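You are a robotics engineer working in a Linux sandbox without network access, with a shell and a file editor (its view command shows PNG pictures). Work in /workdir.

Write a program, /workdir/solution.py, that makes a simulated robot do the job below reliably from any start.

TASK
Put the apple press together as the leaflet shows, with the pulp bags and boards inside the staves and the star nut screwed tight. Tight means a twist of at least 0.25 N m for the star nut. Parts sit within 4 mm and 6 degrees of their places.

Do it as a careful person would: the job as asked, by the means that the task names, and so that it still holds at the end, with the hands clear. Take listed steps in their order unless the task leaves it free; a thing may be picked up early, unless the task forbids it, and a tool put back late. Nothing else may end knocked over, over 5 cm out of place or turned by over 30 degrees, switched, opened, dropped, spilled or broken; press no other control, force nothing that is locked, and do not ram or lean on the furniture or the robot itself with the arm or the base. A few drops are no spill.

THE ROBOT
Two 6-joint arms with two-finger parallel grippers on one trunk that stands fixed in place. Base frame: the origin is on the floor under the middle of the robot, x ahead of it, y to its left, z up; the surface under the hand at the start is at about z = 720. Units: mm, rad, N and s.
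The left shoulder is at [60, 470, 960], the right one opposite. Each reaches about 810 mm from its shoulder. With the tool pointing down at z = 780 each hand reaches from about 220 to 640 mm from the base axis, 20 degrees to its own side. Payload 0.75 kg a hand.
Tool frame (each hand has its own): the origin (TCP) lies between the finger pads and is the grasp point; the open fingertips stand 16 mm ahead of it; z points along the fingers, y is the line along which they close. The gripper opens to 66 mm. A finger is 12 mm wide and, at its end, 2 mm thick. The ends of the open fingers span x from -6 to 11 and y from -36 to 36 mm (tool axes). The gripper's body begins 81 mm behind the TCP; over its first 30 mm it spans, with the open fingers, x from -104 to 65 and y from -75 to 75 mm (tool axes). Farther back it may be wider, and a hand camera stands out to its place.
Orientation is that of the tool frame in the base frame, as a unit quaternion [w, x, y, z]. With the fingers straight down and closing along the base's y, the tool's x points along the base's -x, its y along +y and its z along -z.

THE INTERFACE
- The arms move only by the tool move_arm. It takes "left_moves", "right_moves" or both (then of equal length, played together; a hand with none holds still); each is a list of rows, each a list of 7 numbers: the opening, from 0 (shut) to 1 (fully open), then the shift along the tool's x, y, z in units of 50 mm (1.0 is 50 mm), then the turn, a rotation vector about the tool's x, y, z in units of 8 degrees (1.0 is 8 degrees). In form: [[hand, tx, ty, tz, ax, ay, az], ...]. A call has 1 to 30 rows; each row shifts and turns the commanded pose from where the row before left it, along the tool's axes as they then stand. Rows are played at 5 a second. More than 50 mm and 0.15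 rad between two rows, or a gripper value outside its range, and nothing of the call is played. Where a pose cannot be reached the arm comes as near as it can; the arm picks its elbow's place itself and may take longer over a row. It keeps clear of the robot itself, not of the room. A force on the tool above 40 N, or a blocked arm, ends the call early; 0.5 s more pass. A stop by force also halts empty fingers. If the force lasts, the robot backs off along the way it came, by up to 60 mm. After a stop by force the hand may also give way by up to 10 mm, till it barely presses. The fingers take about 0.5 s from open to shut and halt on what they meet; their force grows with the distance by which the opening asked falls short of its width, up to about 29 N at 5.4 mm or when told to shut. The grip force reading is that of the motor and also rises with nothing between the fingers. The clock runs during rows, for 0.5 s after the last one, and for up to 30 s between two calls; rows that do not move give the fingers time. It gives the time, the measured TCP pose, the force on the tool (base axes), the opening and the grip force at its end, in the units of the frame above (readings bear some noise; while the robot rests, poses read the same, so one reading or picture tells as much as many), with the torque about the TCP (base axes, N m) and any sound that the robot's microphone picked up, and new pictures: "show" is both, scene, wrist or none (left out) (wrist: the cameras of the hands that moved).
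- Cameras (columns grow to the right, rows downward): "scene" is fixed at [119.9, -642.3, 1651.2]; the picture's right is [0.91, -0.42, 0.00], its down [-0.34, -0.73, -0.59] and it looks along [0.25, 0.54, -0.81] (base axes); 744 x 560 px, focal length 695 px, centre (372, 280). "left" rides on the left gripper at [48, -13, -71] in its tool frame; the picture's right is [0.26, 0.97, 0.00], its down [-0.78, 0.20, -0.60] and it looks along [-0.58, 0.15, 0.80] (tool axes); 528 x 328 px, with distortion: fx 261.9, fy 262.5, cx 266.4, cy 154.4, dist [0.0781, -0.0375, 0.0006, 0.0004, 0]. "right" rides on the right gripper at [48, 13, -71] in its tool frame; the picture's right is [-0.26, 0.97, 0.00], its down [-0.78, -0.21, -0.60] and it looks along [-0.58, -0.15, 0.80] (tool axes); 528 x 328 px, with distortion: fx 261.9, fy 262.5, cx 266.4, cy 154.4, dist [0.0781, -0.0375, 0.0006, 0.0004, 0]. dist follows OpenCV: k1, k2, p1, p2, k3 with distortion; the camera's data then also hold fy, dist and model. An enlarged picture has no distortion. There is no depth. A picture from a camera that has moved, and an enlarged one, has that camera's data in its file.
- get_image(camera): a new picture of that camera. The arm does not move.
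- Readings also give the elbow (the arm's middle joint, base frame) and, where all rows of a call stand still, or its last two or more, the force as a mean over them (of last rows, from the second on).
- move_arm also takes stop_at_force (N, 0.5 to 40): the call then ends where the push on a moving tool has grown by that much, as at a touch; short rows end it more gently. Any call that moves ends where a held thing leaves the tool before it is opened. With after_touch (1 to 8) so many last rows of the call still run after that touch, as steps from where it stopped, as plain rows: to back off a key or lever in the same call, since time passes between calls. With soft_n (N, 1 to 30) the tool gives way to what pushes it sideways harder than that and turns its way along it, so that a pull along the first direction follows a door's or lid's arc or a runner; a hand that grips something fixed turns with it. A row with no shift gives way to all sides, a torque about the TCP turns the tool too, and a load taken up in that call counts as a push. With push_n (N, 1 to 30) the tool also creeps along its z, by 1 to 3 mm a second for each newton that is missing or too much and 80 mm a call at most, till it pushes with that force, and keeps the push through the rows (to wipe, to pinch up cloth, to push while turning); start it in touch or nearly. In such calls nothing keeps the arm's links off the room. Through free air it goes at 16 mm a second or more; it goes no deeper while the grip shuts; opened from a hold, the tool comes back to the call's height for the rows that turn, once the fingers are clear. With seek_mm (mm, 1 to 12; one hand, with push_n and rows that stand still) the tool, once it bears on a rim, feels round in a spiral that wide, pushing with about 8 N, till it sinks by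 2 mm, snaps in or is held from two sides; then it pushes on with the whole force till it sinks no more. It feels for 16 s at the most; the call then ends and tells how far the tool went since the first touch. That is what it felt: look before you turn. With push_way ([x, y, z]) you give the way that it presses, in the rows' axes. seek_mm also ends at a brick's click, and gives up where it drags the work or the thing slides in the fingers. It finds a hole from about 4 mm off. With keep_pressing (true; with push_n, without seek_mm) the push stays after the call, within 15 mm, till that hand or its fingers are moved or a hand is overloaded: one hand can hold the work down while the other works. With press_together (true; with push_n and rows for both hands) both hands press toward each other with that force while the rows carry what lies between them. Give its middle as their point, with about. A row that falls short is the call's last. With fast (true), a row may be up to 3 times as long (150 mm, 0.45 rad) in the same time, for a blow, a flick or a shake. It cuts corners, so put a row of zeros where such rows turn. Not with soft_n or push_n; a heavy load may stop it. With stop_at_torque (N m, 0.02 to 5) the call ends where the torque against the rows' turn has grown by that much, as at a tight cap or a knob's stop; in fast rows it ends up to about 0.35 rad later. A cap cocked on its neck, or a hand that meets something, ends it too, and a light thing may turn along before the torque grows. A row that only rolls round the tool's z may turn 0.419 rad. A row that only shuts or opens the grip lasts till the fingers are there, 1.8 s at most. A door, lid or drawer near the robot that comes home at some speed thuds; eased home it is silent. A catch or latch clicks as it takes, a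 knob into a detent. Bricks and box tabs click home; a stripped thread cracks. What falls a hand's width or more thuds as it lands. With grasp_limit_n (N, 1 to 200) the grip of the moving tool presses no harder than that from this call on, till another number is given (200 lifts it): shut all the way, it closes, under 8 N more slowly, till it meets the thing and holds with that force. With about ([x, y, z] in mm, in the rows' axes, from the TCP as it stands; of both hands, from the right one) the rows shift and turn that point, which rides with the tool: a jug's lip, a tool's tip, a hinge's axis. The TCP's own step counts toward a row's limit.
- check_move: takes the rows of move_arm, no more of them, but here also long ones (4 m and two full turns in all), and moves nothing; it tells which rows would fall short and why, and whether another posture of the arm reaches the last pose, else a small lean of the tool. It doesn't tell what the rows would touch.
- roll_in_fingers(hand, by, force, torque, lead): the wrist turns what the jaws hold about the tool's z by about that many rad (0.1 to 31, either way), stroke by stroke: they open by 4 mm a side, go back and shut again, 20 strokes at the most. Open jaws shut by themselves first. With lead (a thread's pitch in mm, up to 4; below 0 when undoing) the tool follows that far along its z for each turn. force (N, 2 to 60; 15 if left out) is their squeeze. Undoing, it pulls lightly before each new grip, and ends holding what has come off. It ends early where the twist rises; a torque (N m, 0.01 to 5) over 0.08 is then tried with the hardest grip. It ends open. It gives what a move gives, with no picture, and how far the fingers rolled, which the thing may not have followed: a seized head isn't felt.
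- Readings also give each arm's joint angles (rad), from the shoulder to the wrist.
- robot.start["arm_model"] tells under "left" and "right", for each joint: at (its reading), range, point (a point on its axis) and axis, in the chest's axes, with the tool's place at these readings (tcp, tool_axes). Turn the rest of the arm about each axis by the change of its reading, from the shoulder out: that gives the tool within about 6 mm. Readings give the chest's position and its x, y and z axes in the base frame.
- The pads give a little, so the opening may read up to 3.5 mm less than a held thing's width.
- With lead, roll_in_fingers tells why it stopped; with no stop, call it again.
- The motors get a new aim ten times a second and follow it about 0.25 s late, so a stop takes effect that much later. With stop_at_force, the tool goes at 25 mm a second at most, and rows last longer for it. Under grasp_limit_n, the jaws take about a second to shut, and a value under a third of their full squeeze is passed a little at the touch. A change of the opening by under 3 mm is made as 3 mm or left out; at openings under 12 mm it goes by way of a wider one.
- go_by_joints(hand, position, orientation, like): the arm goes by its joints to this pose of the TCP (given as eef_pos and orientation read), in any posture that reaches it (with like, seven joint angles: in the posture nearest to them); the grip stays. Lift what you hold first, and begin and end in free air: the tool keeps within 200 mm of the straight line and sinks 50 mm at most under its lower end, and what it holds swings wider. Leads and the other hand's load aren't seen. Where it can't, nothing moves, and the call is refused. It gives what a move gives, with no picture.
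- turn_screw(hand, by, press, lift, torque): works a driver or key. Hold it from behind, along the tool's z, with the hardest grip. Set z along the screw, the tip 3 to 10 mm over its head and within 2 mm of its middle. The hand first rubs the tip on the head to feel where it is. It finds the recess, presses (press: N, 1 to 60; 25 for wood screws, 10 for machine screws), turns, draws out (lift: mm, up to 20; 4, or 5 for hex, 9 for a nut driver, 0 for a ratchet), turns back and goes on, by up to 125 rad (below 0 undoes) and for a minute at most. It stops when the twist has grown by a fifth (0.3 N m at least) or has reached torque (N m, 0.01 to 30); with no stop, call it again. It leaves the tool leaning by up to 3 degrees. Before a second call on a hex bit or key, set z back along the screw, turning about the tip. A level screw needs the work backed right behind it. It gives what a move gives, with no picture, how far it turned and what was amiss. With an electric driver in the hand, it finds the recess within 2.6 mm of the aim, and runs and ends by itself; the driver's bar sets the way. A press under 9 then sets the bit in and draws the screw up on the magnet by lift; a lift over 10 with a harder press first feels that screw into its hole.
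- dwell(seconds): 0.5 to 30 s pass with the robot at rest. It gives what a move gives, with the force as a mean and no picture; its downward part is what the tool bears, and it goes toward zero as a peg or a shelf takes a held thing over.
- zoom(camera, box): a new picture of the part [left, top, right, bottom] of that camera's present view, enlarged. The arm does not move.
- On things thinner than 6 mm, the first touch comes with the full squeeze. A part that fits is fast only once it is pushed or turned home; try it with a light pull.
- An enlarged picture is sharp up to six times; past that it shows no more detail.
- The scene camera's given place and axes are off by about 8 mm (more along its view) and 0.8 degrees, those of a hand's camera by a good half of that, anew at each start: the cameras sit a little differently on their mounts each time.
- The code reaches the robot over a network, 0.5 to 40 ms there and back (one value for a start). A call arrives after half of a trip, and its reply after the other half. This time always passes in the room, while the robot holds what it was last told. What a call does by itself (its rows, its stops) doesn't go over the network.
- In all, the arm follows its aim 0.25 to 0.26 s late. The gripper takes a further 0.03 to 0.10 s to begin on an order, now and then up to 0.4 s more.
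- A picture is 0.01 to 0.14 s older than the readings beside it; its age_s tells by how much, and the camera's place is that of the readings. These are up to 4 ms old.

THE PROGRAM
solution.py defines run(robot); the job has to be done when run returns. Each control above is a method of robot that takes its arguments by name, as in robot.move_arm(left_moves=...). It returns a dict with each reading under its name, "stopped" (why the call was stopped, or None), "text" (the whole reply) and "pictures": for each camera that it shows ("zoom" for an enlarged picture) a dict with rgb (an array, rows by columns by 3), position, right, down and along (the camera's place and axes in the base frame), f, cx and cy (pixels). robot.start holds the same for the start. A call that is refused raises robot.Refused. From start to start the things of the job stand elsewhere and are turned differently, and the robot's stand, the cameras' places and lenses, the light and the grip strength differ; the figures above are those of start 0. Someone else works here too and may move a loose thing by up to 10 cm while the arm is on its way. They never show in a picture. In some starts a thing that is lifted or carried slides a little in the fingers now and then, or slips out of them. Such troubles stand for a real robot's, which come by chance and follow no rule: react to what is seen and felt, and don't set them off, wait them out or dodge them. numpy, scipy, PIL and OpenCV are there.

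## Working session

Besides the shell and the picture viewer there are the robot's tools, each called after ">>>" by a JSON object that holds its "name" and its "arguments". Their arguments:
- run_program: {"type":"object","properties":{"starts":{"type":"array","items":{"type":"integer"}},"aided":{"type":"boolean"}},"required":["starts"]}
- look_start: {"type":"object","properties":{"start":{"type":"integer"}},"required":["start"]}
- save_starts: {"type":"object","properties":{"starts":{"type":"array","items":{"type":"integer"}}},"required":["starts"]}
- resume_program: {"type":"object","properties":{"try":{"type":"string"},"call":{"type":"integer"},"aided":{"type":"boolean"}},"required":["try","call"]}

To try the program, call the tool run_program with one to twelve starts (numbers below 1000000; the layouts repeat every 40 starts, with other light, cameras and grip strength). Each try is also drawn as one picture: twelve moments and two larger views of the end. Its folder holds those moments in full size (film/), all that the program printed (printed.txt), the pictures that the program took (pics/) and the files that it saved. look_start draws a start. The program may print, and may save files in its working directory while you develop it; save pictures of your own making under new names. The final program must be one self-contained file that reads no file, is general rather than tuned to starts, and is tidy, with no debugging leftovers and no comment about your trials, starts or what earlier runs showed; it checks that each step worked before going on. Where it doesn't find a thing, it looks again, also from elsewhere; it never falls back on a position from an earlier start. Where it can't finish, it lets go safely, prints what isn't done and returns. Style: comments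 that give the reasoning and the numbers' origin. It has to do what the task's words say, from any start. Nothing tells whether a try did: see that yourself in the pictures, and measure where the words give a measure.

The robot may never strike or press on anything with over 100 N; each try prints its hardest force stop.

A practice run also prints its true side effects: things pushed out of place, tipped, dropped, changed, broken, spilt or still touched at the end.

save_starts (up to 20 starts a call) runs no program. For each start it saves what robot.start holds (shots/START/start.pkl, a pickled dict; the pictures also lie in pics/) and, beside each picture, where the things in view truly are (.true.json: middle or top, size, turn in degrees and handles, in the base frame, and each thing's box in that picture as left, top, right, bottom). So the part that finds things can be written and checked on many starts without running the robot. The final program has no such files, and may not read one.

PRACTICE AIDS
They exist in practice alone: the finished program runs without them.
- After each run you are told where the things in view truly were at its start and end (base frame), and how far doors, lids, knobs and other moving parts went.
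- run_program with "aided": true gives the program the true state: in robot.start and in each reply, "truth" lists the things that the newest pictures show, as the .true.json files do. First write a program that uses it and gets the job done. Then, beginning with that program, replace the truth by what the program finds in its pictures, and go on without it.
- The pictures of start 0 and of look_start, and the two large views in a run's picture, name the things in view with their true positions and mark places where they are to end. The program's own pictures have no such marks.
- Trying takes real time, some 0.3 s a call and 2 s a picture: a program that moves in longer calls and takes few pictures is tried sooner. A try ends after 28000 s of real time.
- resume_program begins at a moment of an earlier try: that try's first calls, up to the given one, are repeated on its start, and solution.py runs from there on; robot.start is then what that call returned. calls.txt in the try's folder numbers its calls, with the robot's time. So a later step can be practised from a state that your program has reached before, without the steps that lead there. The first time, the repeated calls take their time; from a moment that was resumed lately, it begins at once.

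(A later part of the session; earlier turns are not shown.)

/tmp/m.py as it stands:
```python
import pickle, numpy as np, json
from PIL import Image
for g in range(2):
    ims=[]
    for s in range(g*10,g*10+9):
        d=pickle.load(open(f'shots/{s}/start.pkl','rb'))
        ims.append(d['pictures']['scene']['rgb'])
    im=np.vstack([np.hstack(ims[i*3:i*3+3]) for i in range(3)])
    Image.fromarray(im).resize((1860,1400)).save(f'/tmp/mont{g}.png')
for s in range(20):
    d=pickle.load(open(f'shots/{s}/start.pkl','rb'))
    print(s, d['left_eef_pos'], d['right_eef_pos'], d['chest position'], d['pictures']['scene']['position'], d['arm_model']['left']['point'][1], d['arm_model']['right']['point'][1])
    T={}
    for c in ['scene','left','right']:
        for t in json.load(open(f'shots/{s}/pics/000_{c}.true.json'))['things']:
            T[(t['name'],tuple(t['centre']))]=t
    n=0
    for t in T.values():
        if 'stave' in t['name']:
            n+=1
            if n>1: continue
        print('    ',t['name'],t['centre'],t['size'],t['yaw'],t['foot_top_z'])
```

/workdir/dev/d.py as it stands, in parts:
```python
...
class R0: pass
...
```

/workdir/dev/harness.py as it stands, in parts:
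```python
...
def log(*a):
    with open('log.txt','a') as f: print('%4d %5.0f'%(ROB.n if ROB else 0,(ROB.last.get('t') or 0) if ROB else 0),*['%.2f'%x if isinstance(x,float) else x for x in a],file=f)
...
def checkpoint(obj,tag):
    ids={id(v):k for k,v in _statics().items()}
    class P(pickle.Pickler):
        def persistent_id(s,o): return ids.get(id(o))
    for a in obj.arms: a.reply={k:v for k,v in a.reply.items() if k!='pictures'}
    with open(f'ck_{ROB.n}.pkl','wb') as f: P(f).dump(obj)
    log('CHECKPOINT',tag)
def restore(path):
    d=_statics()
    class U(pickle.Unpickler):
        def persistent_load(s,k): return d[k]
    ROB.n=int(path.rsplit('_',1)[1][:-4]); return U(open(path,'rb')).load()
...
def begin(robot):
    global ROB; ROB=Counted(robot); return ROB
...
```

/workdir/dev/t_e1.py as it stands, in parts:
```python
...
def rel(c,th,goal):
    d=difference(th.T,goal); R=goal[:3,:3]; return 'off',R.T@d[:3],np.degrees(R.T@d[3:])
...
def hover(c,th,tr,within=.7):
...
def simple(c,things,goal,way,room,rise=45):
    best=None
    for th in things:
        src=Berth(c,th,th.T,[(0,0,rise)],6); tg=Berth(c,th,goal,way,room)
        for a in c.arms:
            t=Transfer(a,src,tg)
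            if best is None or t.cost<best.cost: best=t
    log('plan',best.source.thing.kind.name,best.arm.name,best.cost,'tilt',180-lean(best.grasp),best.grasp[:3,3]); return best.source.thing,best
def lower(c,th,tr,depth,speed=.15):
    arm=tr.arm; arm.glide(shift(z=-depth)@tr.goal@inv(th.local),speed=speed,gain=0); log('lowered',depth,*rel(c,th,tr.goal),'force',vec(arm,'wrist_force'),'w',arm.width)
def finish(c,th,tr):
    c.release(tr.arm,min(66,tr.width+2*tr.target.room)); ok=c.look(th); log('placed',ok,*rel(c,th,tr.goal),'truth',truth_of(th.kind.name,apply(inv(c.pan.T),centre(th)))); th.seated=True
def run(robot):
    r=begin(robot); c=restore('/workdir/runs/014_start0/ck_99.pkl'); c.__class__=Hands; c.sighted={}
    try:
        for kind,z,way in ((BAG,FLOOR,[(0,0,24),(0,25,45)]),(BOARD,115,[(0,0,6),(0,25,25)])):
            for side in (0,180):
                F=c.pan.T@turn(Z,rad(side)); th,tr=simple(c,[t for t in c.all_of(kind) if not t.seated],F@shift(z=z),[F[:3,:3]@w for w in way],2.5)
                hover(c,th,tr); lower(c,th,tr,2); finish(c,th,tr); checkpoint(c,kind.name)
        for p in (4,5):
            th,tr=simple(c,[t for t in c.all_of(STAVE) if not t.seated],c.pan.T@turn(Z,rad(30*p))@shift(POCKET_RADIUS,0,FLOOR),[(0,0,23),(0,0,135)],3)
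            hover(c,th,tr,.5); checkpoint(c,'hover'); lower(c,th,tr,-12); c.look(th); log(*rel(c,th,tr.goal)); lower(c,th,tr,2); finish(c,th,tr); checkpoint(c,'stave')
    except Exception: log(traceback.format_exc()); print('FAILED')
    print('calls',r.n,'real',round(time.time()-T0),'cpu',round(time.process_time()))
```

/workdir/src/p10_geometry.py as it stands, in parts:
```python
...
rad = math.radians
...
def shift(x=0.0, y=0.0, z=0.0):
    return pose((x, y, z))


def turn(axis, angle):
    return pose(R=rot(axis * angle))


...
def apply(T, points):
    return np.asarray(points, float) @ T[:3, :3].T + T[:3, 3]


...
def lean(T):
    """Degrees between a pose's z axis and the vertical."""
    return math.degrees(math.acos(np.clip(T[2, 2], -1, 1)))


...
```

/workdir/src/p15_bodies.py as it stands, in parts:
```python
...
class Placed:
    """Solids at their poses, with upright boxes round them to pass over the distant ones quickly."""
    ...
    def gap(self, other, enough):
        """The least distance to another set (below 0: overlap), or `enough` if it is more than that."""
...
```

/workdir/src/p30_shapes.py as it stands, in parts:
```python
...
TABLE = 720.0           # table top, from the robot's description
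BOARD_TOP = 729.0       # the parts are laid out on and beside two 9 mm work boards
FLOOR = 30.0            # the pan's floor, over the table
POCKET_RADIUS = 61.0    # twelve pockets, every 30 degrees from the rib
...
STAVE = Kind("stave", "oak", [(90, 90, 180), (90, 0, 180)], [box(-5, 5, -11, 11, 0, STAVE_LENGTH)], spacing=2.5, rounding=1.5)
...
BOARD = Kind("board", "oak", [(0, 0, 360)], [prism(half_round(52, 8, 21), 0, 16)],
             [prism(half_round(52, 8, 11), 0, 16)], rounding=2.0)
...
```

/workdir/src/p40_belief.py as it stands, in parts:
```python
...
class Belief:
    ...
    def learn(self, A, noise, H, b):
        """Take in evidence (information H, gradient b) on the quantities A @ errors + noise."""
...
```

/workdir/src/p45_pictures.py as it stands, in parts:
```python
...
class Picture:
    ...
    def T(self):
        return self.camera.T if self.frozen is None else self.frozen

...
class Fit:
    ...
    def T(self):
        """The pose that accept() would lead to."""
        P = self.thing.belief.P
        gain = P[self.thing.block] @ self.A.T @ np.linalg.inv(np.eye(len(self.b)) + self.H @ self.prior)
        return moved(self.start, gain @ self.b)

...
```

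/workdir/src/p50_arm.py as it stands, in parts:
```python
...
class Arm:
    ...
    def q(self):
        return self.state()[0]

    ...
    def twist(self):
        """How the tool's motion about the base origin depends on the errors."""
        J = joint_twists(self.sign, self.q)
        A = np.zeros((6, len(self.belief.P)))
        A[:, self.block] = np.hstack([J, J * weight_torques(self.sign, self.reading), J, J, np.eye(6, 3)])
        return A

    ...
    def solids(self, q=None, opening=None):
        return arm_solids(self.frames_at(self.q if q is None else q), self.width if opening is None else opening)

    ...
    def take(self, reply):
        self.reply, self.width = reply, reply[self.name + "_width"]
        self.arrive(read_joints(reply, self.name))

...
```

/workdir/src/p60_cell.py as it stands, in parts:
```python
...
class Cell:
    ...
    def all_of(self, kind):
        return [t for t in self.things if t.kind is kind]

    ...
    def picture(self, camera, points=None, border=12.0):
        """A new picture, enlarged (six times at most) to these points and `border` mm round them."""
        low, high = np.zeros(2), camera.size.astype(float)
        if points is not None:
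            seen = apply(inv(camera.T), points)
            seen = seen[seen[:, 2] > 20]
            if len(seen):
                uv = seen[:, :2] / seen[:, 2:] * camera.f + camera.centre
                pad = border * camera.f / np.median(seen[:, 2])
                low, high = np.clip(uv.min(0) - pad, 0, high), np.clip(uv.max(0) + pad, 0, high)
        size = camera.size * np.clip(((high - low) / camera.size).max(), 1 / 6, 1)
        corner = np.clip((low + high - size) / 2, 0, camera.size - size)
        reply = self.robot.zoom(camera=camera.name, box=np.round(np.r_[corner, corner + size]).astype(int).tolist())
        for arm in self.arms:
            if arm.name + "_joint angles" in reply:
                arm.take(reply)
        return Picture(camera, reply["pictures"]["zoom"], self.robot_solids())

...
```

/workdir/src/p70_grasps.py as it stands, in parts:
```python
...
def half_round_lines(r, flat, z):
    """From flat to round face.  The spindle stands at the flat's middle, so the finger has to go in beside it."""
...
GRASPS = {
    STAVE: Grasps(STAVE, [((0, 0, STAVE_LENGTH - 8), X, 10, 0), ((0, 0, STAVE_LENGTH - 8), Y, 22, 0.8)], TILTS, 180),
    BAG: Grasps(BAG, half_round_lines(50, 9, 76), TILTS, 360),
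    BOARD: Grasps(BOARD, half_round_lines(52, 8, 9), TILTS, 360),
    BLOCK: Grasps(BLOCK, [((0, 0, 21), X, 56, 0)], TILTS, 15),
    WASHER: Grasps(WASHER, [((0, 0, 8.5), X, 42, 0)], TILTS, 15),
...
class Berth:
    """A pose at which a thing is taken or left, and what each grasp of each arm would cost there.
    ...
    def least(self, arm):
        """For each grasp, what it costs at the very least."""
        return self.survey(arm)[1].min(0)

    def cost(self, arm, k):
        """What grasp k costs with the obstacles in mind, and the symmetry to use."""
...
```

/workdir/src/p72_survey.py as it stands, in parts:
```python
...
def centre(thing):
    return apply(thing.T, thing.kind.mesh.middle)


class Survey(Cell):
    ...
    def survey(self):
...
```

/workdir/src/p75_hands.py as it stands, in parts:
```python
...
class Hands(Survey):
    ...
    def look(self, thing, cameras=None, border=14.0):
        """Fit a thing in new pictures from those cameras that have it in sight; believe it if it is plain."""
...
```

```bash
cd /workdir; cat src/p72_survey.py
```

```text
# ------------------------------------------------------------------ survey

WORK_AREA = np.array([190, 740, -680, 600])     # x from, to, y from, to: the table as far as an arm reaches
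# Round the rim and on the spindle's top; a camera that has these in view sees the whole pan.
PAN_POINTS = np.r_[ring(circle(92, 8), 46), [[0, 0, SPINDLE_TOP]]]
SPOUT_POINTS = np.array([[0, -99, 30], [0, -104, 28], [0, -109, 24]])
PAN_DOUBT = spread((25, 25, 0.3), (0.03, 0.03, 5))      # it stands flat on the table
LIKE_ENOUGH = 0.33      # close up, parts come to a likeness of 0.45 to 0.8, and grain and shadows to under 0.25


def samples(thing, T=None):
    """Some points all over a thing's surface, a little outside it."""
    mesh = thing.kind.mesh
    some = slice(None, None, len(mesh.points) // 40 + 1)
    return apply(thing.T if T is None else T, mesh.points[some] + 0.5 * mesh.outward[some])


def centre(thing):
    return apply(thing.T, thing.kind.mesh.middle)


class Survey(Cell):
    """Finding the pan, calibrating on it, and finding everything else."""

    def __init__(self, robot):
        super().__init__(robot)
        self.pan = None
        self.probe = Thing(self.belief, PAN, np.eye(4), spread(1, 1))      # stands in for candidates

    def nearest_arm(self, point):
        return min(self.arms, key=lambda arm: np.linalg.norm(point - shoulder(arm.sign)))

    def weigh(self, kind, T, doubt, pictures):
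        """Fit a candidate: its likeness and its pose."""
        self.probe.kind = kind
        self.probe.put(T, doubt)
        fit = Fit(self.probe, pictures, self.bodies())
        return fit.likeness, fit.T

    # The pan is fixed to the table, and is the landmark for everything else.

    def find_pan(self):
        for arm in sorted(self.arms, key=lambda a: abs(a.tool[1, 3])):
            self.go(arm, HOME)
        for x, y in ((430, -30), (430, -30), (400, -220), (400, 160), (560, -30)):
            arm = self.arms[y < 0] if abs(y) > 100 else self.arms[self.random.integers(2)]
            q = self.viewpoint(arm, np.array([[x, y, TABLE + 40]]), (380, 430), (62, 88))
            if q is not None:
                self.go(arm, q)
                pictures = [self.picture(arm.camera)]
                weighed = [self.weigh(PAN, T, spread((6, 6, 0.3), (0.03, 0.03, 8)), pictures)
                           for T in search(PAN, pictures, WORK_AREA, TABLE, 5)]
                value, T = max(weighed, key=lambda w: w[0], default=(0, None))
                if value > LIKE_ENOUGH:
                    self.pan = self.add(PAN, shift(*T[:2, 3], TABLE) @ turn(Z, heading(T)), PAN_DOUBT)
                    return
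        raise Stuck("the pan was not found")

    def calibrate(self):
        """Show the pan to each hand's camera from all sorts of postures."""
        views = []
        for arm in sorted(self.arms, key=lambda a: -effort(a.q, HOME)):
            been = [arm.q]

            def sameness(_, q):
                distance = np.min([np.linalg.norm((q - b) * [2, 2, 2, 1, 1.5, 0.7], axis=1) for b in been], 0)
                return -2.5 * np.minimum(distance, 1.8)

            for elevation in ((65, 88), (50, 70), (30, 50), (55, 80), (30, 50), (40, 60)):
                points = apply(self.pan.T, PAN_POINTS)
                q = self.viewpoint(arm, points, (240, 380), elevation, sameness, 0.75)
                if q is not None:
                    self.go(arm, q)
                    been.append(q)
                    views.append((self.picture(arm.camera, points, 35), [a.reading for a in self.arms]))
                    self.sight_pan([views[-1][0]])
            self.go(arm, HOME)
        # The first fits began degrees off, where errors do not add up linearly.  So all are done again.
        now = [a.reading for a in self.arms]
        for owner in self.arms + [a.camera for a in self.arms]:
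            self.belief.restart(owner.block, np.diag(owner.doubt ** 2))
        self.pan.put(self.pan.T, PAN_DOUBT)
        good = []
        for picture, readings in views + [(None, now)]:
            for arm, reading in zip(self.arms, readings):
                arm.arrive(reading)
            if picture and self.sight_pan([picture]):
                good.append(picture.freeze())
        if any(sum(p.camera is a.camera for p in good) < 3 for a in self.arms):
            raise Stuck("the arms could not be calibrated on the pan")
        self.find_spout(good)

    def sight_pan(self, pictures):
        """Correct cameras and arms by the pan, where these pictures show enough of it."""
        fit = self.fit(self.pan, pictures)
        good = fit.amount > 40 and fit.likeness > 0.3 and fit.surprise < 9
        if good:
            fit.accept()
        return good

    def find_spout(self, pictures):
        """Turn the pan's frame by whole pockets till its -y is where something red sticks out from the rim."""
        ways = [self.pan.T @ turn(Z, rad(30 * k)) for k in range(12)]
        red = []
        for T in ways:
            points = apply(T, SPOUT_POINTS)
            red.append(np.mean([0] + [v for p in pictures for v in p.colour_map("red")[
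                p.whole(p.pixels(apply(inv(p.T), points)))][self.outside_pan(p, points)]]))
        order = np.argsort(red)
        if red[order[-1]] < red[order[-2]] + 0.15:
            raise Stuck("the pan's spout was not made out")
        self.pan.relabel(turn(Z, rad(30 * order[-1])))

    def outside_pan(self, picture, points):
        """Which points a picture shows against something else than the pan."""
        eye = picture.T[:3, 3]
        beyond = points + (points - eye) * ((points[:, 2] - TABLE - 10) / (eye[2] - points[:, 2]))[:, None]
        return unhidden(picture, beyond, self.bodies())

    # The loose things.

    def cover(self, region, times):
        """Wide pictures, frozen, that show each place in a region so many times."""
        places = np.stack(np.meshgrid(np.arange(*region[:2], 45.0), np.arange(*region[2:], 45.0), TABLE + 25),
                          -1).reshape(-1, 3)
        places = places[np.linalg.norm(places - centre(self.pan), axis=1) > 110]
        lacking, pictures, eyes = np.full(len(places), float(times)), [], [np.zeros(3)]
        near = np.linalg.norm(places[:, None] - places, axis=2) < 130

        def sameness(T, _):
            return -np.minimum(np.min([np.linalg.norm(T[:, :3, 3] - e, axis=1) for e in eyes], 0), 150) / 100

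        for arm in sorted(self.arms, key=lambda a: -effort(a.q, HOME)):
            mine = np.array([self.nearest_arm(p) is arm for p in places])
            for _ in range(3 * times):
                worst = np.argmax(near @ (lacking * mine))
                if near[worst] @ (lacking * mine) < 5:
                    break
                some = near[worst] & (lacking > 0)
                q = self.viewpoint(arm, places[some], (300, 420), (48, 85), sameness, 0.7)
                if q is None:
                    lacking[some] *= 0.4
                    continue
                self.go(arm, q)
                pictures.append(self.picture(arm.camera))
                self.sight_pan(pictures[-1:])
                eyes.append(pictures[-1].freeze().T[:3, 3])
                seen = unhidden(pictures[-1], places, self.bodies()) & (np.linalg.norm(places - eyes[-1], axis=1) < 540)
                lacking = np.maximum(lacking - seen, 0)
        return pictures

    def candidates(self, kind, pictures, region, count, level=(TABLE + BOARD_TOP) / 2):
        """Places in frozen pictures where a thing of this kind may be, as (likeness, pose), the surest first."""
        weighed = []
        for T in search(kind, pictures, region, level, count):
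            middle = apply(T, kind.mesh.middle)
            near = [p for p in pictures if unhidden(p, middle[None], self.bodies())[0]]
            near = sorted(near, key=lambda p: np.linalg.norm(p.T[:3, 3] - middle) / p.f)[:4]
            if near:
                doubt = spread((6, 6, 0.5), (0.1, 0.1, 2)) if kind in (RACK, MAT, LEAFLET) else spread(4, 4)
                value, T = self.weigh(kind, T, doubt, near)
                weighed.append((value * (0.7 if len(near) == 1 else 1), T))
        return sorted(weighed, key=lambda w: -w[0])

    def vacant(self, kind, T):
        """Whether a thing could be at T without lying in another."""
        others = Placed([s for t in self.things if t.kind not in (MAT, TRAY) for s in t.solids()])
        return Placed([(s, T) for s in kind.solids]).gap(others, 0) > -5

    def confirm(self, things):
        """Look closely at each thing from two directions.  Those that prove not to be there are returned."""
        looks = {t: [] for t in things}      # (direction, whether it was seen)

        def undecided():
            return [t for t in things if sum(ok for _, ok in looks[t]) < 2 and sum(not ok for _, ok in looks[t]) < 2]

        def novelty(thing, eyes):
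            ways = eyes - centre(thing)
            ways = ways / np.linalg.norm(ways, axis=-1, keepdims=True)
            return np.min([np.linalg.norm(ways - way, axis=-1) for way, _ in looks[thing] + [(-Z, True)]], 0)

        while undecided():
            target = min(undecided(), key=lambda t: min(np.linalg.norm(centre(t) - a.tool[:3, 3]) for a in self.arms))
            arm, q = self.nearest_arm(centre(target)), None
            for share, far in ((0.9, 320), (0.6, 450)):
                q = q if q is not None else self.viewpoint(
                    arm, samples(target), (190, far), (35, 85),
                    lambda T, _: -4 * np.minimum(novelty(target, T[:, :3, 3]), 0.6), share, but=[target])
            if q is None:
                looks[target].append((Z, False))
                continue
            self.go(arm, q)
            eye = arm.camera.T[:3, 3]
            for thing in undecided():
                bodies = self.bodies(but=[thing]) + self.robot_solids()
                if thing is target or (novelty(thing, eye) > 0.4 and np.linalg.norm(eye - centre(thing)) < 400 and
                                       self.in_sight(arm.camera.T, arm.camera, samples(thing), bodies) > 0.9):
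                    pictures = [self.picture(arm.camera, samples(thing), 22)]
                    fit = self.fit(thing, pictures)
                    if thing.kind is HOOP and fit.likeness > LIKE_ENOUGH:
                        self.find_lugs(thing, fit)
                        fit = self.fit(thing, pictures)
                    looks[thing].append((unit(eye - centre(thing)), fit.likeness > LIKE_ENOUGH))
                    if fit.likeness > LIKE_ENOUGH:
                        fit.accept()
        return [t for t in things if sum(ok for _, ok in looks[t]) < 2]

    def find_lugs(self, hoop, fit):
        """The band fits equally well at any turn and outweighs the lugs, so they are sought by themselves."""
        lugs, turns = Mesh(*LUGS), np.radians(np.arange(-90, 90, 2.0))
        support = np.zeros(len(turns))
        for picture, d in zip(fit.pictures, fit.delta.reshape(-1, 7)):
            for k, angle in enumerate(turns):
                o = Outline(picture, lugs, moved(fit.start, d) @ turn(Z, angle), picture.robot_solids)
                edges = picture.edge_maps(2)[(direction_bins(o.normals), *picture.whole(o.uv))]
                red = picture.colour_map("red")[picture.whole(o.within)]
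                support[k] += o.weights @ (edges + 0.3 * red) / (o.weights.sum() + 10)
        best = turns[np.argmax(support + 0.02 * (turns == 0))]
        if abs(best) > rad(3):
            hoop.relabel(turn(Z, best))
            hoop.loosen(spread(0, (0, 0, 2)), np.eye(4))

    def hunt(self, things, pictures, region):
        """Find these things in frozen pictures, and make sure of each.  Returns those that were not found."""
        self.things = [t for t in self.things if t not in things]
        kinds = dict.fromkeys(t.kind for t in things)
        places = {k: [T for value, T in self.candidates(k, pictures, region, 3 + 3 * sum(t.kind is k for t in things))
                      if value > 0.15] for k in kinds}
        missing = list(things)
        for _ in range(4):
            tried = []
            for thing in missing:
                places[thing.kind] = [T for T in places[thing.kind] if self.vacant(thing.kind, T)]
                if places[thing.kind]:
                    thing.put(places[thing.kind].pop(0), spread(4, 4))
                    self.things.append(thing)
                    tried.append(thing)
            if not tried:
                break
            false = self.confirm(tried)
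            self.things = [t for t in self.things if t not in false]
            missing = [t for t in missing if t not in self.things]
        return missing

    def find_leaflet(self):
        """It stands behind the pan, higher than anything else."""
        x, y = self.pan.T[:2, 3]
        pictures = []
        for arm in self.arms * 2:
            q = self.viewpoint(arm, np.array([[x + 250, y, TABLE + 110]]), (430, 600), (25, 55),
                               lambda T, _: -3 * T[:, 0, 2])
            if q is not None:
                self.go(arm, q)
                pictures.append(self.picture(arm.camera).freeze())
                self.go(arm, HOME)
            if len(pictures) > 1:
                for value, T in self.candidates(LEAFLET, pictures, (x + 150, x + 480, y - 300, y + 300), 4, TABLE)[:1]:
                    if value > LIKE_ENOUGH:
                        self.add(LEAFLET, T, spread(2, 1))
                        self.unexplored = UNEXPLORED[:1]
                        return
        raise Stuck("the leaflet was not found")

    def find_boards(self, pictures):
        """The bare work board, and the one with the staves.  Returns whether both are known now."""
        if not self.all_of(TRAY):
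            for value, T in self.candidates(RACK, pictures, WORK_AREA, 4, BOARD_TOP)[:1]:
                if value > 0.25:
                    self.add_rack(T, pictures)
        if self.all_of(TRAY) and not self.all_of(MAT):
            y = self.pan.T[1, 3]
            beyond = (WORK_AREA[2], y) if centre(self.all_of(TRAY)[0])[1] > y else (y, WORK_AREA[3])
            for value, T in self.candidates(MAT, pictures, (*WORK_AREA[:2], *beyond), 6, TABLE)[:1]:
                if value > 0.3:
                    self.add(MAT, T, spread(2, 1))
        return bool(self.all_of(MAT))

    def add_rack(self, T, pictures):
        def wooden(T):
            points = apply(T, ring(rectangle(100, 200) + [170, 0], 0))
            return np.mean([0] + [v for p in pictures for v in p.colour_map("beech")[
                p.whole(p.pixels(apply(inv(p.T), points)))][unhidden(p, points)]])

        # Shifted by one socket it would fit nearly as well, so those places are weighed too.
        near = sorted(pictures, key=lambda p: -unhidden(p, apply(T, RACK.mesh.corners)).sum())[:4]
        T = max((self.weigh(RACK, T @ shift(x, y), spread((2, 2, 0.5), (0.1, 0.1, 1)), near)
                 for x, y in ((0, 0), (0, 44), (0, -44), (62, 0), (-62, 0))), key=lambda w: w[0])[1]
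        # Its board goes on for 250 mm on one side of the staves.
        T = max((T, T @ turn(Z, math.pi)), key=wooden)
        self.add(TRAY, T, spread(1, 0.5))
        for socket in SOCKETS:
            self.add(STAVE, T @ socket, spread((1.5, 1.5, 1), (1, 1, 2)))

    def survey(self):
        self.find_pan()
        self.calibrate()
        self.find_leaflet()
        missing = [Thing(self.belief, kind, np.eye(4), spread(1, 1))
                   for kind in (HOOP, BAG, BAG, BLOCK, NUT, WASHER, BOARD, BOARD)]
        x, y = self.pan.T[:2, 3]
        # The parts are laid out within an arm's length of the pan; failing that, the whole table is searched.
        for region in (np.clip([x - 220, x + 200, y - 480, y + 440], WORK_AREA[[0, 0, 2, 2]], WORK_AREA[[1, 1, 3, 3]]),
                       WORK_AREA, WORK_AREA):
            pictures = self.cover(region, 3)
            complete = self.find_boards(pictures)
            missing = self.hunt(missing, pictures, WORK_AREA)
            if complete and not missing:
                self.unexplored = []
                return
        lost = [t.kind.name for t in missing] + [k.name for k in (TRAY, MAT) if not self.all_of(k)]
        raise Stuck("not found: " + ", ".join(lost))
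```

```bash
cd /workdir; cat dev/d.py; cat dev/mock.py; cat dev/m.py dev/dv.py dev/build.py; ls runs/015_start0/dbg runs/015_start0/film
```

```text
import glob,pickle,time,sys
for f in sorted(glob.glob('/workdir/src/p*.py')): exec(compile(open(f).read(),f,'exec'))
from PIL import Image
np.set_printoptions(precision=2,suppress=True,linewidth=200)
def show(ims,cols=2,out='/tmp/v.png'):
    h=max(i.shape[0] for i in ims); w=max(i.shape[1] for i in ims); M=np.zeros((h*((len(ims)+cols-1)//cols),w*cols,3),np.uint8)
    for k,i in enumerate(ims): M[k//cols*h:k//cols*h+i.shape[0],k%cols*w:k%cols*w+i.shape[1]]=i
    Image.fromarray(M).save(out)
def draw(p,items,scale=1,col=(0,255,0),im=None,occl=True):
    if im is None: im=cv2.resize(p.rgb,None,fx=scale,fy=scale,interpolation=cv2.INTER_AREA if scale<1 else cv2.INTER_CUBIC)
    for k,(m,T) in enumerate(items):
        for u in Outline(p,m,T,(items[:k]+items[k+1:]+p.robot_solids) if occl else []).uv:
            cv2.circle(im,tuple(int(round(x*16)) for x in (u+.5)*scale-.5),10,col,-1,cv2.LINE_AA,4)
    return im
def label(im,t): cv2.putText(im,str(t),(4,16),0,.5,(0,0,0),3); cv2.putText(im,str(t),(4,16),0,.5,(255,255,255),1); return im
class R0: pass
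def load(n,run='013'):
    D=pickle.load(open(f'/workdir/runs/{run}_start{n}/rec.pkl','rb')); r=R0(); r.start=D['start']; return Cell(r),D
def goto(c,d):
    for a,q,w in zip(c.arms,d['q'],d['w']): a.arrive(q); a.width=w
    return Picture(dict(scene=c.scene,left=c.arms[0].camera,right=c.arms[1].camera)[d['cam']],d['data'],c.robot_solids())
def truepan(D): tp=[t for t in D['truth'] if 'pan' in t['name']][0]; return shift(*tp['centre'][:2],720)@turn(Z,rad(tp['yaw']))@shift(0,11)
STARTS=[0,1,2,4,6,7,13,15,17]
def truerack(D):
    S=[t for t in D['truth'] if 'stave' in t['name']]; c=np.array([t['centre'][:2] for t in S]); return shift(*(c.min(0)+c.max(0))/2,729)@turn(Z,rad(S[0]['yaw']+90))
def calibrated(n):
    c,D=load(n); P=truepan(D); K=truerack(D)
    pan=c.add(PAN,P,spread((.4,.4,.3),(.03,.03,.4))); rack=c.add(RACK,K,spread((1,1,.3),(.03,.03,.5)))
    for it in range(2):
        pics=[]
        for d in D['rec']:
            p=goto(c,d); p.tag=d['tag']
            for th in (pan,rack)[:it+1]:
                f=c.fit(th,[p])
                if f.score>0.4 and f.amount>40: f.accept()
            pics.append(p.freeze())
        if it==0:
            for o in c.arms+[a.camera for a in c.arms]+[c.scene]: c.belief.restart(o.block,np.diag(o.doubt**2))
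            pan.put(P,spread((.4,.4,.3),(.03,.03,.4)))
    for p in pics: p.maps={}
    return c,D,pics
import json
def shot_truth(n):
    allt={}
    for cam in('scene','left','right'):
        for t in json.load(open(f'/workdir/shots/{n}/pics/000_{cam}.true.json'))['things']: allt[(t['name'],tuple(t['centre']))]=t
    return dict(truth=list(allt.values()))
def blank(n):
    r=R0(); r.start=pickle.load(open(f'/workdir/shots/{n}/start.pkl','rb')); c=Cell(r); c.unexplored=[]; return c
def closeups():
    A=pickle.load(open('/workdir/runs/009_start0/cal.pkl','rb')); r=R0(); r.start=A['start']; c=Cell(r); P=shift(453,-40,720)@turn(Z,rad(-90)); out={}
    def go(d):
        for a in c.arms: a.arrive(read_joints(d['read'],a.name)); a.width=d['read'][a.name+'_width']
        return Picture(c.arms[d['side']=='right'].camera,d['pic'],c.robot_solids())
    pan=c.add(PAN,P,spread((.4,.4,.3),(.03,.03,.4)))
    for it in range(2):
        for d in A['D']:
            if d['what']=='pan':
                f=c.fit(pan,[go(d)])
                if f.score>.4: f.accept()
        if it==0:
            for o in c.arms+[a.camera for a in c.arms]: c.belief.restart(o.block,np.diag(o.doubt**2))
    for d in A['D']: out.setdefault(d['what'],[]).append(go(d).freeze())
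    return c,out
# offline stand-in for the robot: kinematics with lag and offsets, flat-shaded pictures, things stick to shut fingers
import pickle,json,time
COL=dict(red=(165,25,35),oak=(175,120,55),cream=(215,205,160),walnut=(105,65,38),grey=(130,132,138),black=(42,42,48),white=(240,240,240),yellow=(170,160,40),wood=(195,150,95))
class Refused(Exception): pass
class Mock:
    Refused=Refused
    def __init__(s,n,layout=None,seed=0,err=1.0):
        s.start=pickle.load(open(f'/workdir/shots/{n}/start.pkl','rb')); s.rng=np.random.default_rng(seed); s.t=0; s.calls=0; s.A={}; s.hits=[]
        s.tr=json.load(open(f'/workdir/shots/{n}/pics/000_scene.true.json'))['things']; s.start['truth']=s.tr
        for k in('left','right'):
            q=read_joints(s.start,k); sg=1 if k=='right' else -1
            s.A[k]=dict(sg=sg,q=q,cmd=forward(sg,q),w=66.,off=s.rng.normal(size=6)*OFFSET_DOUBT*.7*err,held=None,
                mount=moved(inv(forward(sg,q))@camera_pose(s.start['pictures'][k]),s.rng.normal(size=6)*spread(3,.4)*err))
        s.scene=moved(camera_pose(s.start['pictures']['scene']),s.rng.normal(size=6)*spread(6,.6)*err)
        s.things=[[k,T.copy()] for k,T in (layout or [])]
    def tool(s,k): a=s.A[k]; return forward(a['sg'],a['q']+a['off'])
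    def reply(s,**kw):
        s.calls+=1; r=dict(stopped=None,text='',t=s.t,pictures={},truth=s.tr)
        for k,a in s.A.items():
            r[k+'_joint angles']=np.insert(np.round(a['q']/COUNT)*COUNT,2,0).round(3).tolist(); r[k+'_width']=a['w']; r[k+'_wrist_force']=[0,0,0]; r[k+'_wrist_torque']=[0,0,0]; r[k+'_finger_force']=0
        r.update(kw); return r
    def servo(s,k):
        a=s.A[k]; qc=inverse(a['sg'],a['cmd'])
        if apart(forward(a['sg'],qc),a['cmd'])[0]>1: print('MOCK unreachable',k)
        g=weight_torques(a['sg'],qc); f=(FRICTION+LOAD_FRICTION*abs(g))*1.1; mid=qc+DROOP*g*1.1; a['q']=np.clip(a['q'],mid-f,mid+f)
        if a['held']: a['held'][0][1]=s.tool(k)@a['held'][1]
    def go_by_joints(s,hand,position,orientation,like=None):
        w,x,y,z=orientation; s.A[hand]['cmd']=pose(position,Rotation.from_quat([x,y,z,w]).as_matrix()); s.servo(hand); s.t+=1.5; return s.reply()
    def jaws(s,k,w):
        a=s.A[k]; T=s.tool(k)
        if a['held'] and w>a['w']+0.5: a['held']=None
        if w<a['w'] and not a['held']:
            for th in s.things:
                if th[0].name in('pan','rack','leaflet','mat','cloth'): continue
                ys=np.arange(-a['w']/2,a['w']/2,0.25); P=apply(inv(th[1])@T,np.c_[0*ys+3,ys,0*ys+11]); ins=np.zeros(len(ys),bool)
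                for so in th[0].solids: ins|=((P@so.normals.T-(so.normals*so.quads[:,0]).sum(1))<0).all(1)
                if ins.any() and np.ptp(ys[ins])>w:
                    for b in s.A.values():
                        if b['held'] and b['held'][0] is th: b['held']=None
                    th[1]=T@shift(y=-(ys[ins].min()+ys[ins].max())/2)@inv(T)@th[1]; a['held']=(th,inv(T)@th[1]); a['w']=np.ptp(ys[ins])-1; break
        if not a['held']: a['w']=w
    def move_arm(s,left_moves=None,right_moves=None,**kw):
        for k,rows in(('left',left_moves),('right',right_moves)):
            if rows is None: continue
            assert 1<=len(rows)<=30; json.dumps(rows); a=s.A[k]
            for r in rows:
                r=np.array(r); assert 0<=r[0]<=1 and np.linalg.norm(r[1:4])<=1.0001 and np.linalg.norm(r[4:])*rad(8)<=0.15,r
                a['cmd']=a['cmd']@pose(r[1:4]*50,rot(r[4:]*rad(8))); s.servo(k); s.jaws(k,r[0]*66); s.t+=.2
        s.t+=.5; return s.reply()
    def dwell(s,seconds): s.t+=seconds; return s.reply()
    def get_image(s,camera): return s.reply()
    def zoom(s,camera,box):
        json.dumps(box); p=s.start['pictures'][camera]; H,W=p['rgb'].shape[:2]; z=W/(box[2]-box[0]); f=p['f']*z; c=np.array([(p['cx']-box[0])*z,(p['cy']-box[1])*z])
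        V=inv(s.scene if camera=='scene' else s.tool(camera)@s.A[camera]['mount']); S=2
        B=[(k.mesh,T,COL[k.colour]) for k,T in s.things]+[(so,T,(25,25,28)) for a in s.A.values() for so,T in arm_solids(link_frames(a['sg'],a['q']+a['off']),a['w']) if so is not CAMERA_HOUSING]
        zb=np.zeros((H*S,W*S),np.float32); im=np.zeros((H*S,W*S,3),np.uint8)+np.uint8([140,170,195]); L=unit([.3,.5,.8])
        for m,T,col in B:
            C=V@T; Q=apply(C,m.quads); N=m.normals@C[:3,:3].T; d=(N*Q[:,0]).sum(1); sh=.62+.38*(m.normals@T[:3,:3].T@L); U=(Q[...,:2]/np.maximum(Q[...,2:],1)*f+c)*S-.5
            lo=np.maximum(U.min(1),0).astype(int); hi=np.minimum(U.max(1)+1,[W*S,H*S]).astype(int)
            for i in np.flatnonzero((d<0)&(Q[...,2].min(1)>3)&(hi>lo).all(1)):
                (x0,y0),(x1,y1)=lo[i],hi[i]; k=np.zeros((y1-y0,x1-x0),np.uint8); cv2.fillConvexPoly(k,np.round((U[i]-lo[i])*16).astype(np.int32),1,8,4)
                iz=(N[i,0]*(((np.arange(x0,x1)+.5)/S-c[0])/f)[None]+N[i,1]*(((np.arange(y0,y1)+.5)/S-c[1])/f)[:,None]+N[i,2])/d[i]
                k=(k>0)&(iz>zb[y0:y1,x0:x1]); zb[y0:y1,x0:x1][k]=iz[k]; im[y0:y1,x0:x1][k]=np.array(col)*sh[i]
        im=(cv2.resize(im,(W,H),interpolation=cv2.INTER_AREA)+s.rng.normal(size=(H,W,3))*1.5).clip(0,255).astype(np.uint8)
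        return s.reply(pictures=dict(zoom=dict(rgb=im,f=f,cx=c[0],cy=c[1])))
# usage: python dev/m.py START  -> runs solution.py on the mock in /tmp/mock
import sys,os,shutil; n=int(sys.argv[1]); wd=f'/tmp/mock{n}'; shutil.rmtree(wd,ignore_errors=True); os.makedirs(wd); os.chdir(wd)
exec(compile(open('/workdir/solution.py').read(),'/workdir/solution.py','exec')); exec(open('/workdir/dev/mock.py').read())
COL.update(beech=(190,150,108),cream=(215,195,160))
K={k.name:k for k in list(globals().values()) if isinstance(k,Kind)}; lay=[]
for k,T in pickle.load(open(f'/workdir/dev/lay/{n}.pkl','rb')): lay.append((K[k],T))
P=[T for k,T in lay if k is PAN][0]; R=[T for k,T in lay if k is TRAY][0]
lay+=[(Kind('pan','red',[],[box(-4,4,-112,-92,22,32)]),P),(Kind('mat','beech',[],[box(-60,250,-135,135,-9,0)]),R)]
run(Mock(n,lay))
# python dev/dv.py RUN glob [cols] [scale] -> /tmp/v.png montage of dbg pictures
import sys,glob,cv2,numpy as np,os
fs=[]
for g in sys.argv[2].split(','): fs+=sorted(glob.glob(f'/workdir/runs/{sys.argv[1]}/dbg/{g}*'))
cols=int(sys.argv[3]) if len(sys.argv)>3 else 3; sc=float(sys.argv[4]) if len(sys.argv)>4 else 1
w,h=int(528*sc),int(328*sc); M=np.zeros((h*((len(fs)+cols-1)//cols),w*cols,3),np.uint8)
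for k,f in enumerate(fs):
    im=cv2.imread(f); s=min(w/im.shape[1],h/im.shape[0]); im=cv2.resize(im,None,fx=s,fy=s,interpolation=cv2.INTER_AREA if s<1 else cv2.INTER_CUBIC)[:h,:w]
    for c,t in(((0,0,0),3),((255,255,255),1)): cv2.putText(im,os.path.basename(f)[:-4],(4,16),0,.5,c,t)
    M[k//cols*h:k//cols*h+im.shape[0],k%cols*w:k%cols*w+im.shape[1]]=im
cv2.imwrite('/tmp/v.png',M); print(len(fs))
import sys,glob
src=''.join(open(f).read() for f in sorted(glob.glob('/workdir/src/p*.py')))
for t in sys.argv[1:]: src+='\n\n'+open(t).read()
open('/workdir/solution.py','w').write(src); compile(src,'solution.py','exec'); print(src.count('\n'),'lines')
runs/015_start0/dbg:
0102_001_bag_r.jpg
0108_002_pan_l.jpg
0110_003_pan_r.jpg
0111_004_bag_l.jpg
0111_004_bag_r.jpg
0118_005_pan_r.jpg
0119_006_bag_l.jpg
0119_006_bag_r.jpg
0123_007_bag_l.jpg
0123_007_bag_r.jpg
0128_008_pan_r.jpg
0129_009_bag_l.jpg
0129_009_bag_r.jpg
0133_010_bag_r.jpg
0141_011_bag_l.jpg
0141_011_bag_r.jpg
0146_012_bag_l.jpg
0146_012_bag_r.jpg
0149_013_bag_l.jpg
0149_013_bag_r.jpg
0154_014_pan_r.jpg
0155_015_bag_l.jpg
0155_015_bag_r.jpg

runs/015_start0/film:
00_0s.png
01_21s.png
02_34s.png
03_56s.png
04_74s.png
05_87s.png
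06_109s.png
07_147s.png
08_175s.png
09_206s.png
10_225s.png
11_250s.png
```

View /workdir/runs/015_start0/film.png

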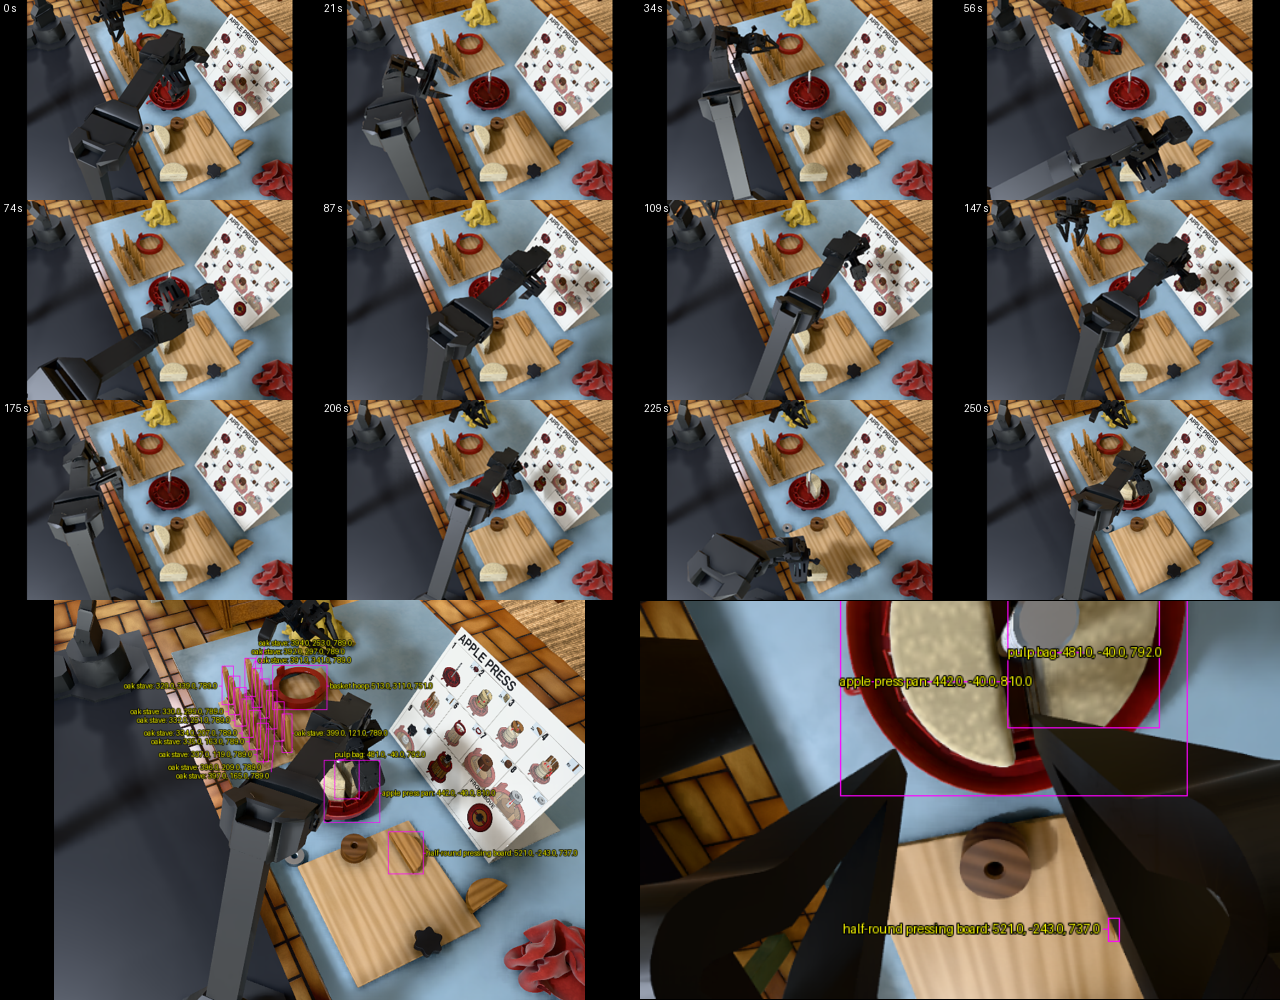

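```bash
cd /workdir; cat >> dev/d.py <<'EOF'
def loadck(path):
    exec(open('/workdir/dev/harness.py').read().split('def overlay')[0],globals())
    global ROB
    ROB=R0(); return restore(path)
EOF
cat > /tmp/a.py <<'EOF'
exec(open('/workdir/dev/d.py').read())
c=loadck('/workdir/runs/015_start0/ck_156.pkl')
for t in c.things:
    if t.kind is not STAVE: print(t.kind.name,centre(t),t.T[2,3],lean(t.T))
F=c.pan.T
for th in c.all_of(BOARD):
    src=Berth(c,th,th.T,[(0,0,45)],6); tg=Berth(c,th,F@shift(z=115),[F[:3,:3]@w for w in [(0,0,6),(0,25,25)]],2.5)
    for a in c.arms:
        n=len(src.grasps.poses)
        s=np.array([src.cost(a,k)[0] for k in range(n)]); t=np.array([tg.cost(a,k)[0] for k in range(n)])
        print(a.name,n,np.isfinite(src.least(a)).sum(),np.isfinite(s).sum(),np.isfinite(tg.least(a)).sum(),np.isfinite(t).sum())
a=c.arms[1]; q,st,ob=tg.survey(a)
for k in np.argsort(st[0])[:12]:
    G=tg.grasps.poses[k]; 
    print(G[:3,3],180-lean(G),st[0,k],[(round(Placed(a.solids(p,tg.grasps.widths[k]+(5 if n<2 else 0))[:2]).gap(ob,6),1),round(Placed(a.solids(p,40)[2:]).gap(ob,10),1)) for n,p in enumerate(q[:,0,k])])
EOF
python /tmp/a.py
```

```text
pan [451.24 -38.62 821.94] 719.940975994342 0.04269998321545845
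leaflet [ 732.15 -128.06  848.95] 720.4217887265922 0.13750785943434976
rack's board [359.98 229.3  733.52] 728.5243069040318 0.0859057528244444
work board [ 372.89 -310.24  724.3 ] 719.7986205486789 0.04993774272430401
hoop [511.1  311.94 751.1 ] 728.6026288091298 0.2965100782120225
bag [422.5  -38.21 792.55] 750.1506817328105 0.5960734687270672
bag [479.81 -38.15 792.06] 749.2251301204316 0.6993080417343699
block [ 411.97 -194.53  741.77] 727.5211161375845 0.30131956302546203
nut [ 440.56 -432.53  739.31] 725.31458106537 1.3490006330075608
washer [ 293.84 -149.47  725.18] 719.1850966592625 0.386529571891571
board [ 601.   -385.97  731.36] 723.5526107059122 6.543030382199805
board [ 520.64 -241.52  735.86] 727.8125326645103 0.32744712862886816
left 294 0 0 90 22
right 294 34 23 128 28
left 294 0 0 90 22
right 294 195 42 128 28
[26.64 28.39 17.79] 16.0 0.03911582302497488 [(np.float64(2.7), 10), (6, 10), (6, 10), (6, 10)]
[21.64 29.17 17.79] 16.0 0.039817335216420544 [(np.float64(1.4), 10), (6, 10), (np.float64(1.6), 10), (6, 10)]
[20.87 28.39 19.44] 16.0 0.04002480328499644 [(np.float64(1.0), 10), (6, 10), (np.float64(1.7), 10), (6, 10)]
[16.64 29.69 17.79] 16.0 0.04832534592310905 [(np.float64(-3.6), 10), (6, 10), (np.float64(-3.4), 10), (6, 10)]
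[15.87 29.17 19.44] 16.0 0.04997639369191576 [(np.float64(-4.0), 10), (6, 10), (np.float64(-3.3), 10), (6, 10)]
[10.87 29.69 19.44] 16.0 0.07149876543441475 [(np.float64(-8.4), 10), (6, 10), (np.float64(-8.2), 10), (6, 10)]
[22.33 28.39 19.36] 24.0 0.0879168644218896 [(np.float64(2.6), 10), (6, 10), (6, 10), (6, 10)]
[12.33 29.69 19.36] 24.0 0.0879168644218896 [(np.float64(-2.0), 10), (6, 10), (np.float64(-1.9), 10), (6, 10)]
[22.81 29.17 16.92] 24.0 0.0879168644218896 [(np.float64(2.5), 10), (6, 10), (np.float64(4.3), 10), (6, 10)]
[ 6.81 30.   16.92] 24.0 0.0879168644218896 [(np.float64(-11.7), 10), (np.float64(4.8), 10), (np.float64(-11.1), 10), (6, 10)]
[ 1.33 30.   19.36] 24.0 0.0879168644218896 [(np.float64(-11.7), 10), (np.float64(4.1), 10), (np.float64(-12.9), 10), (6, 10)]
[17.33 29.17 19.36] 24.0 0.0879168644218896 [(np.float64(2.5), 10), (6, 10), (np.float64(3.1), 10), (6, 10)]
```

```bash
cd /workdir; python - <<'EOF'
import re
def sub(f,a,b):
    s=open(f).read(); assert a in s,(f,a); open(f,'w').write(s.replace(a,b))
sub('src/p70_grasps.py','half_round_lines(52, 8, 9)','half_round_lines(52, 8, 10.5)')
sub('src/p60_cell.py','''        for arm in self.arms:
            if arm.name + "_joint angles" in reply:
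                arm.take(reply)
''','')
sub('src/p72_survey.py','''    def find_lugs(self, hoop, fit):''','''    def ground(self, thing):
        """Where a thing seems to lie flat on the table or a work board, believe that it does."""
        T, bottom = thing.T, apply(thing.T, thing.kind.mesh.corners)[:, 2].min()
        for rest, _ in thing.kind.rests:
            tipped = np.cross(T[:3, :3] @ rest[2, :3], Z)
            x, y, z = centre(thing)
            z -= apply(rest, thing.kind.mesh.middle)[2]
            level = TABLE if z < (TABLE + BOARD_TOP) / 2 else BOARD_TOP
            if np.linalg.norm(tipped) < rad(2.5) and abs(z - level) < 4 and abs(bottom - level) < 5:
                A = np.array([[0, 0, 1, y, -x, 0], [0, 0, 0, 1, 0, 0], [0, 0, 0, 0, 1, 0]]) @ thing.twist()
                H = np.diag(1 / np.square([0.4, rad(0.4), rad(0.4)]))
                return self.belief.learn(A, np.zeros((3, 3)), H, H @ [level - z, *tipped[:2]])

    def find_lugs(self, hoop, fit):''')
sub('src/p72_survey.py','''        return [t for t in things if sum(ok for _, ok in looks[t]) < 2]
''','''        false = [t for t in things if sum(ok for _, ok in looks[t]) < 2]
        for thing in things:
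            if thing not in false:
                self.ground(thing)
        return false
''')
s=open('dev/t_e1.py').read()
open('dev/e_lib.py','w').write(s[:s.index('def run(robot)')])
open('dev/t_e2.py','w').write('''
def run(robot):
    r=begin(robot); c=restore('/workdir/runs/015_start0/ck_156.pkl')
    try:
        for t in c.things:
            if t.kind in GRASPS and not t.seated and t.kind is not STAVE: c.ground(t)
        for kind,z,way in ((BOARD,115,[(0,0,6),(0,25,25)]),):
            for side in (0,180):
                F=c.pan.T@turn(Z,rad(side)); th,tr=simple(c,[t for t in c.all_of(kind) if not t.seated],F@shift(z=z),[F[:3,:3]@w for w in way],2.5)
                hover(c,th,tr); lower(c,th,tr,2); finish(c,th,tr); checkpoint(c,kind.name)
        for p in (4,):
            th,tr=simple(c,[t for t in c.all_of(STAVE) if not t.seated],c.pan.T@turn(Z,rad(30*p))@shift(POCKET_RADIUS,0,FLOOR),[(0,0,23),(0,0,135)],3)
            hover(c,th,tr,.5); c.tr=tr; tr.source.known={}; tr.target.known={}; tr.source.grasps=tr.target.grasps=None; checkpoint(c,'hover'); lower(c,th,tr,-12); c.look(th); log(*rel(c,th,tr.goal)); lower(c,th,tr,2); finish(c,th,tr); checkpoint(c,'stave')
    except Exception: log(traceback.format_exc()); print('FAILED')
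    print('calls',r.n,'real',round(time.time()-T0),'cpu',round(time.process_time()))
''')
EOF
python dev/build.py dev/harness.py dev/e_lib.py dev/t_e2.py
cat > /tmp/a.py <<'EOF'
exec(open('/workdir/dev/d.py').read())
c=loadck('/workdir/runs/015_start0/ck_156.pkl'); exec(open('/workdir/dev/e_lib.py').read()); log=print
for t in c.things:
    if t.kind in GRASPS and not t.seated and t.kind is not STAVE: c.ground(t); print(t.kind.name,centre(t),t.T[2,3],lean(t.T))
for side in (0,180):
  for b in c.all_of(BOARD):
    F=c.pan.T@turn(Z,rad(side))
    try: simple(c,[b],F@shift(z=115),[F[:3,:3]@w for w in [(0,0,6),(0,25,25)]],2.5)
    except Exception as e: print(e)
EOF
python /tmp/a.py
```

```text
1979 lines
hoop [511.16 311.87 751.39] 728.8860242499669 0.17877748859497233
block [ 412.14 -194.41  742.91] 728.6581655610811 0.1700715654702816
nut [ 441.13 -432.28  742.11] 728.1092771163078 0.6666592486874542
washer [ 293.89 -149.4   726.  ] 719.9994071058652 0.11007710167623191
board [ 600.74 -386.12  732.29] 724.5100397873539 6.592576389516825
board [ 520.58 -241.79  737.  ] 728.9893835884255 0.056850361539848175
'Transfer' object has no attribute 'grasp'
plan board right 1.5481974014712634 tilt 16.0 [26.64 28.39 19.29]
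plan board right 1.3164098309494596 tilt 24.0 [-17.33  29.17  20.86]
plan board right 1.8665735826380707 tilt 24.0 [-17.33  29.17  20.86]
```

>>> {"name": "resume_program", "arguments": {"try": "015_start0", "call": 156, "aided": true}}

```text
start 0: the program ran to its end; ended at 363 s after 95 calls; force stops 0; side effects: none; picture: runs/016_start0/film.png
truly, at the start (base frame, mm): apple press pan middle [442.0, -40.0, 810.0], turned -90.0 degrees; oak stave middle [329.0, 339.0, 789.0], turned -88.0 degrees; oak stave middle [330.0, 295.0, 789.0], turned -88.0 degrees; oak stave middle [332.0, 251.0, 789.0], turned -88.0 degrees; oak stave middle [334.0, 207.0, 789.0], turned -88.0 degrees; oak stave middle [335.0, 163.0, 789.0], turned -88.0 degrees; oak stave middle [337.0, 119.0, 789.0], turned -88.0 degrees; oak stave middle [391.0, 341.0, 789.0], turned -88.0 degrees; oak stave middle [392.0, 297.0, 789.0], turned -88.0 degrees; oak stave middle [394.0, 253.0, 789.0], turned -88.0 degrees; oak stave middle [396.0, 209.0, 789.0], turned -88.0 degrees; oak stave middle [397.0, 165.0, 789.0], turned -88.0 degrees; oak stave middle [399.0, 121.0, 789.0], turned -88.0 degrees; basket hoop middle [513.0, 311.0, 751.0], turned 115.0 degrees; pulp bag middle [328.0, -243.0, 771.0], turned -90.0 degrees; half-round pressing board middle [521.0, -243.0, 737.0], turned -90.0 degrees
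truly, at the end (base frame, mm): apple press pan middle [442.0, -40.0, 810.0], turned -90.0 degrees; oak stave middle [329.0, 339.0, 789.0], turned -88.0 degrees; oak stave middle [505.0, -9.0, 810.0], turned 120.0 degrees; oak stave middle [332.0, 251.0, 789.0], turned -88.0 degrees; oak stave middle [334.0, 207.0, 789.0], turned -88.0 degrees; oak stave middle [335.0, 163.0, 789.0], turned -88.0 degrees; oak stave middle [337.0, 119.0, 789.0], turned -88.0 degrees; oak stave middle [391.0, 341.0, 789.0], turned -88.0 degrees; oak stave middle [392.0, 297.0, 789.0], turned -88.0 degrees; oak stave middle [394.0, 253.0, 789.0], turned -88.0 degrees; oak stave middle [396.0, 209.0, 789.0], turned -88.0 degrees; oak stave middle [397.0, 165.0, 789.0], turned -88.0 degrees; oak stave middle [399.0, 121.0, 789.0], turned -88.0 degrees; basket hoop middle [513.0, 311.0, 751.0], turned 115.0 degrees; pulp bag middle [481.0, -40.0, 792.0], turned -89.0 degrees; half-round pressing board middle [482.0, -40.0, 843.0], turned -90.0 degrees
calls 251 real 195 cpu 5
```

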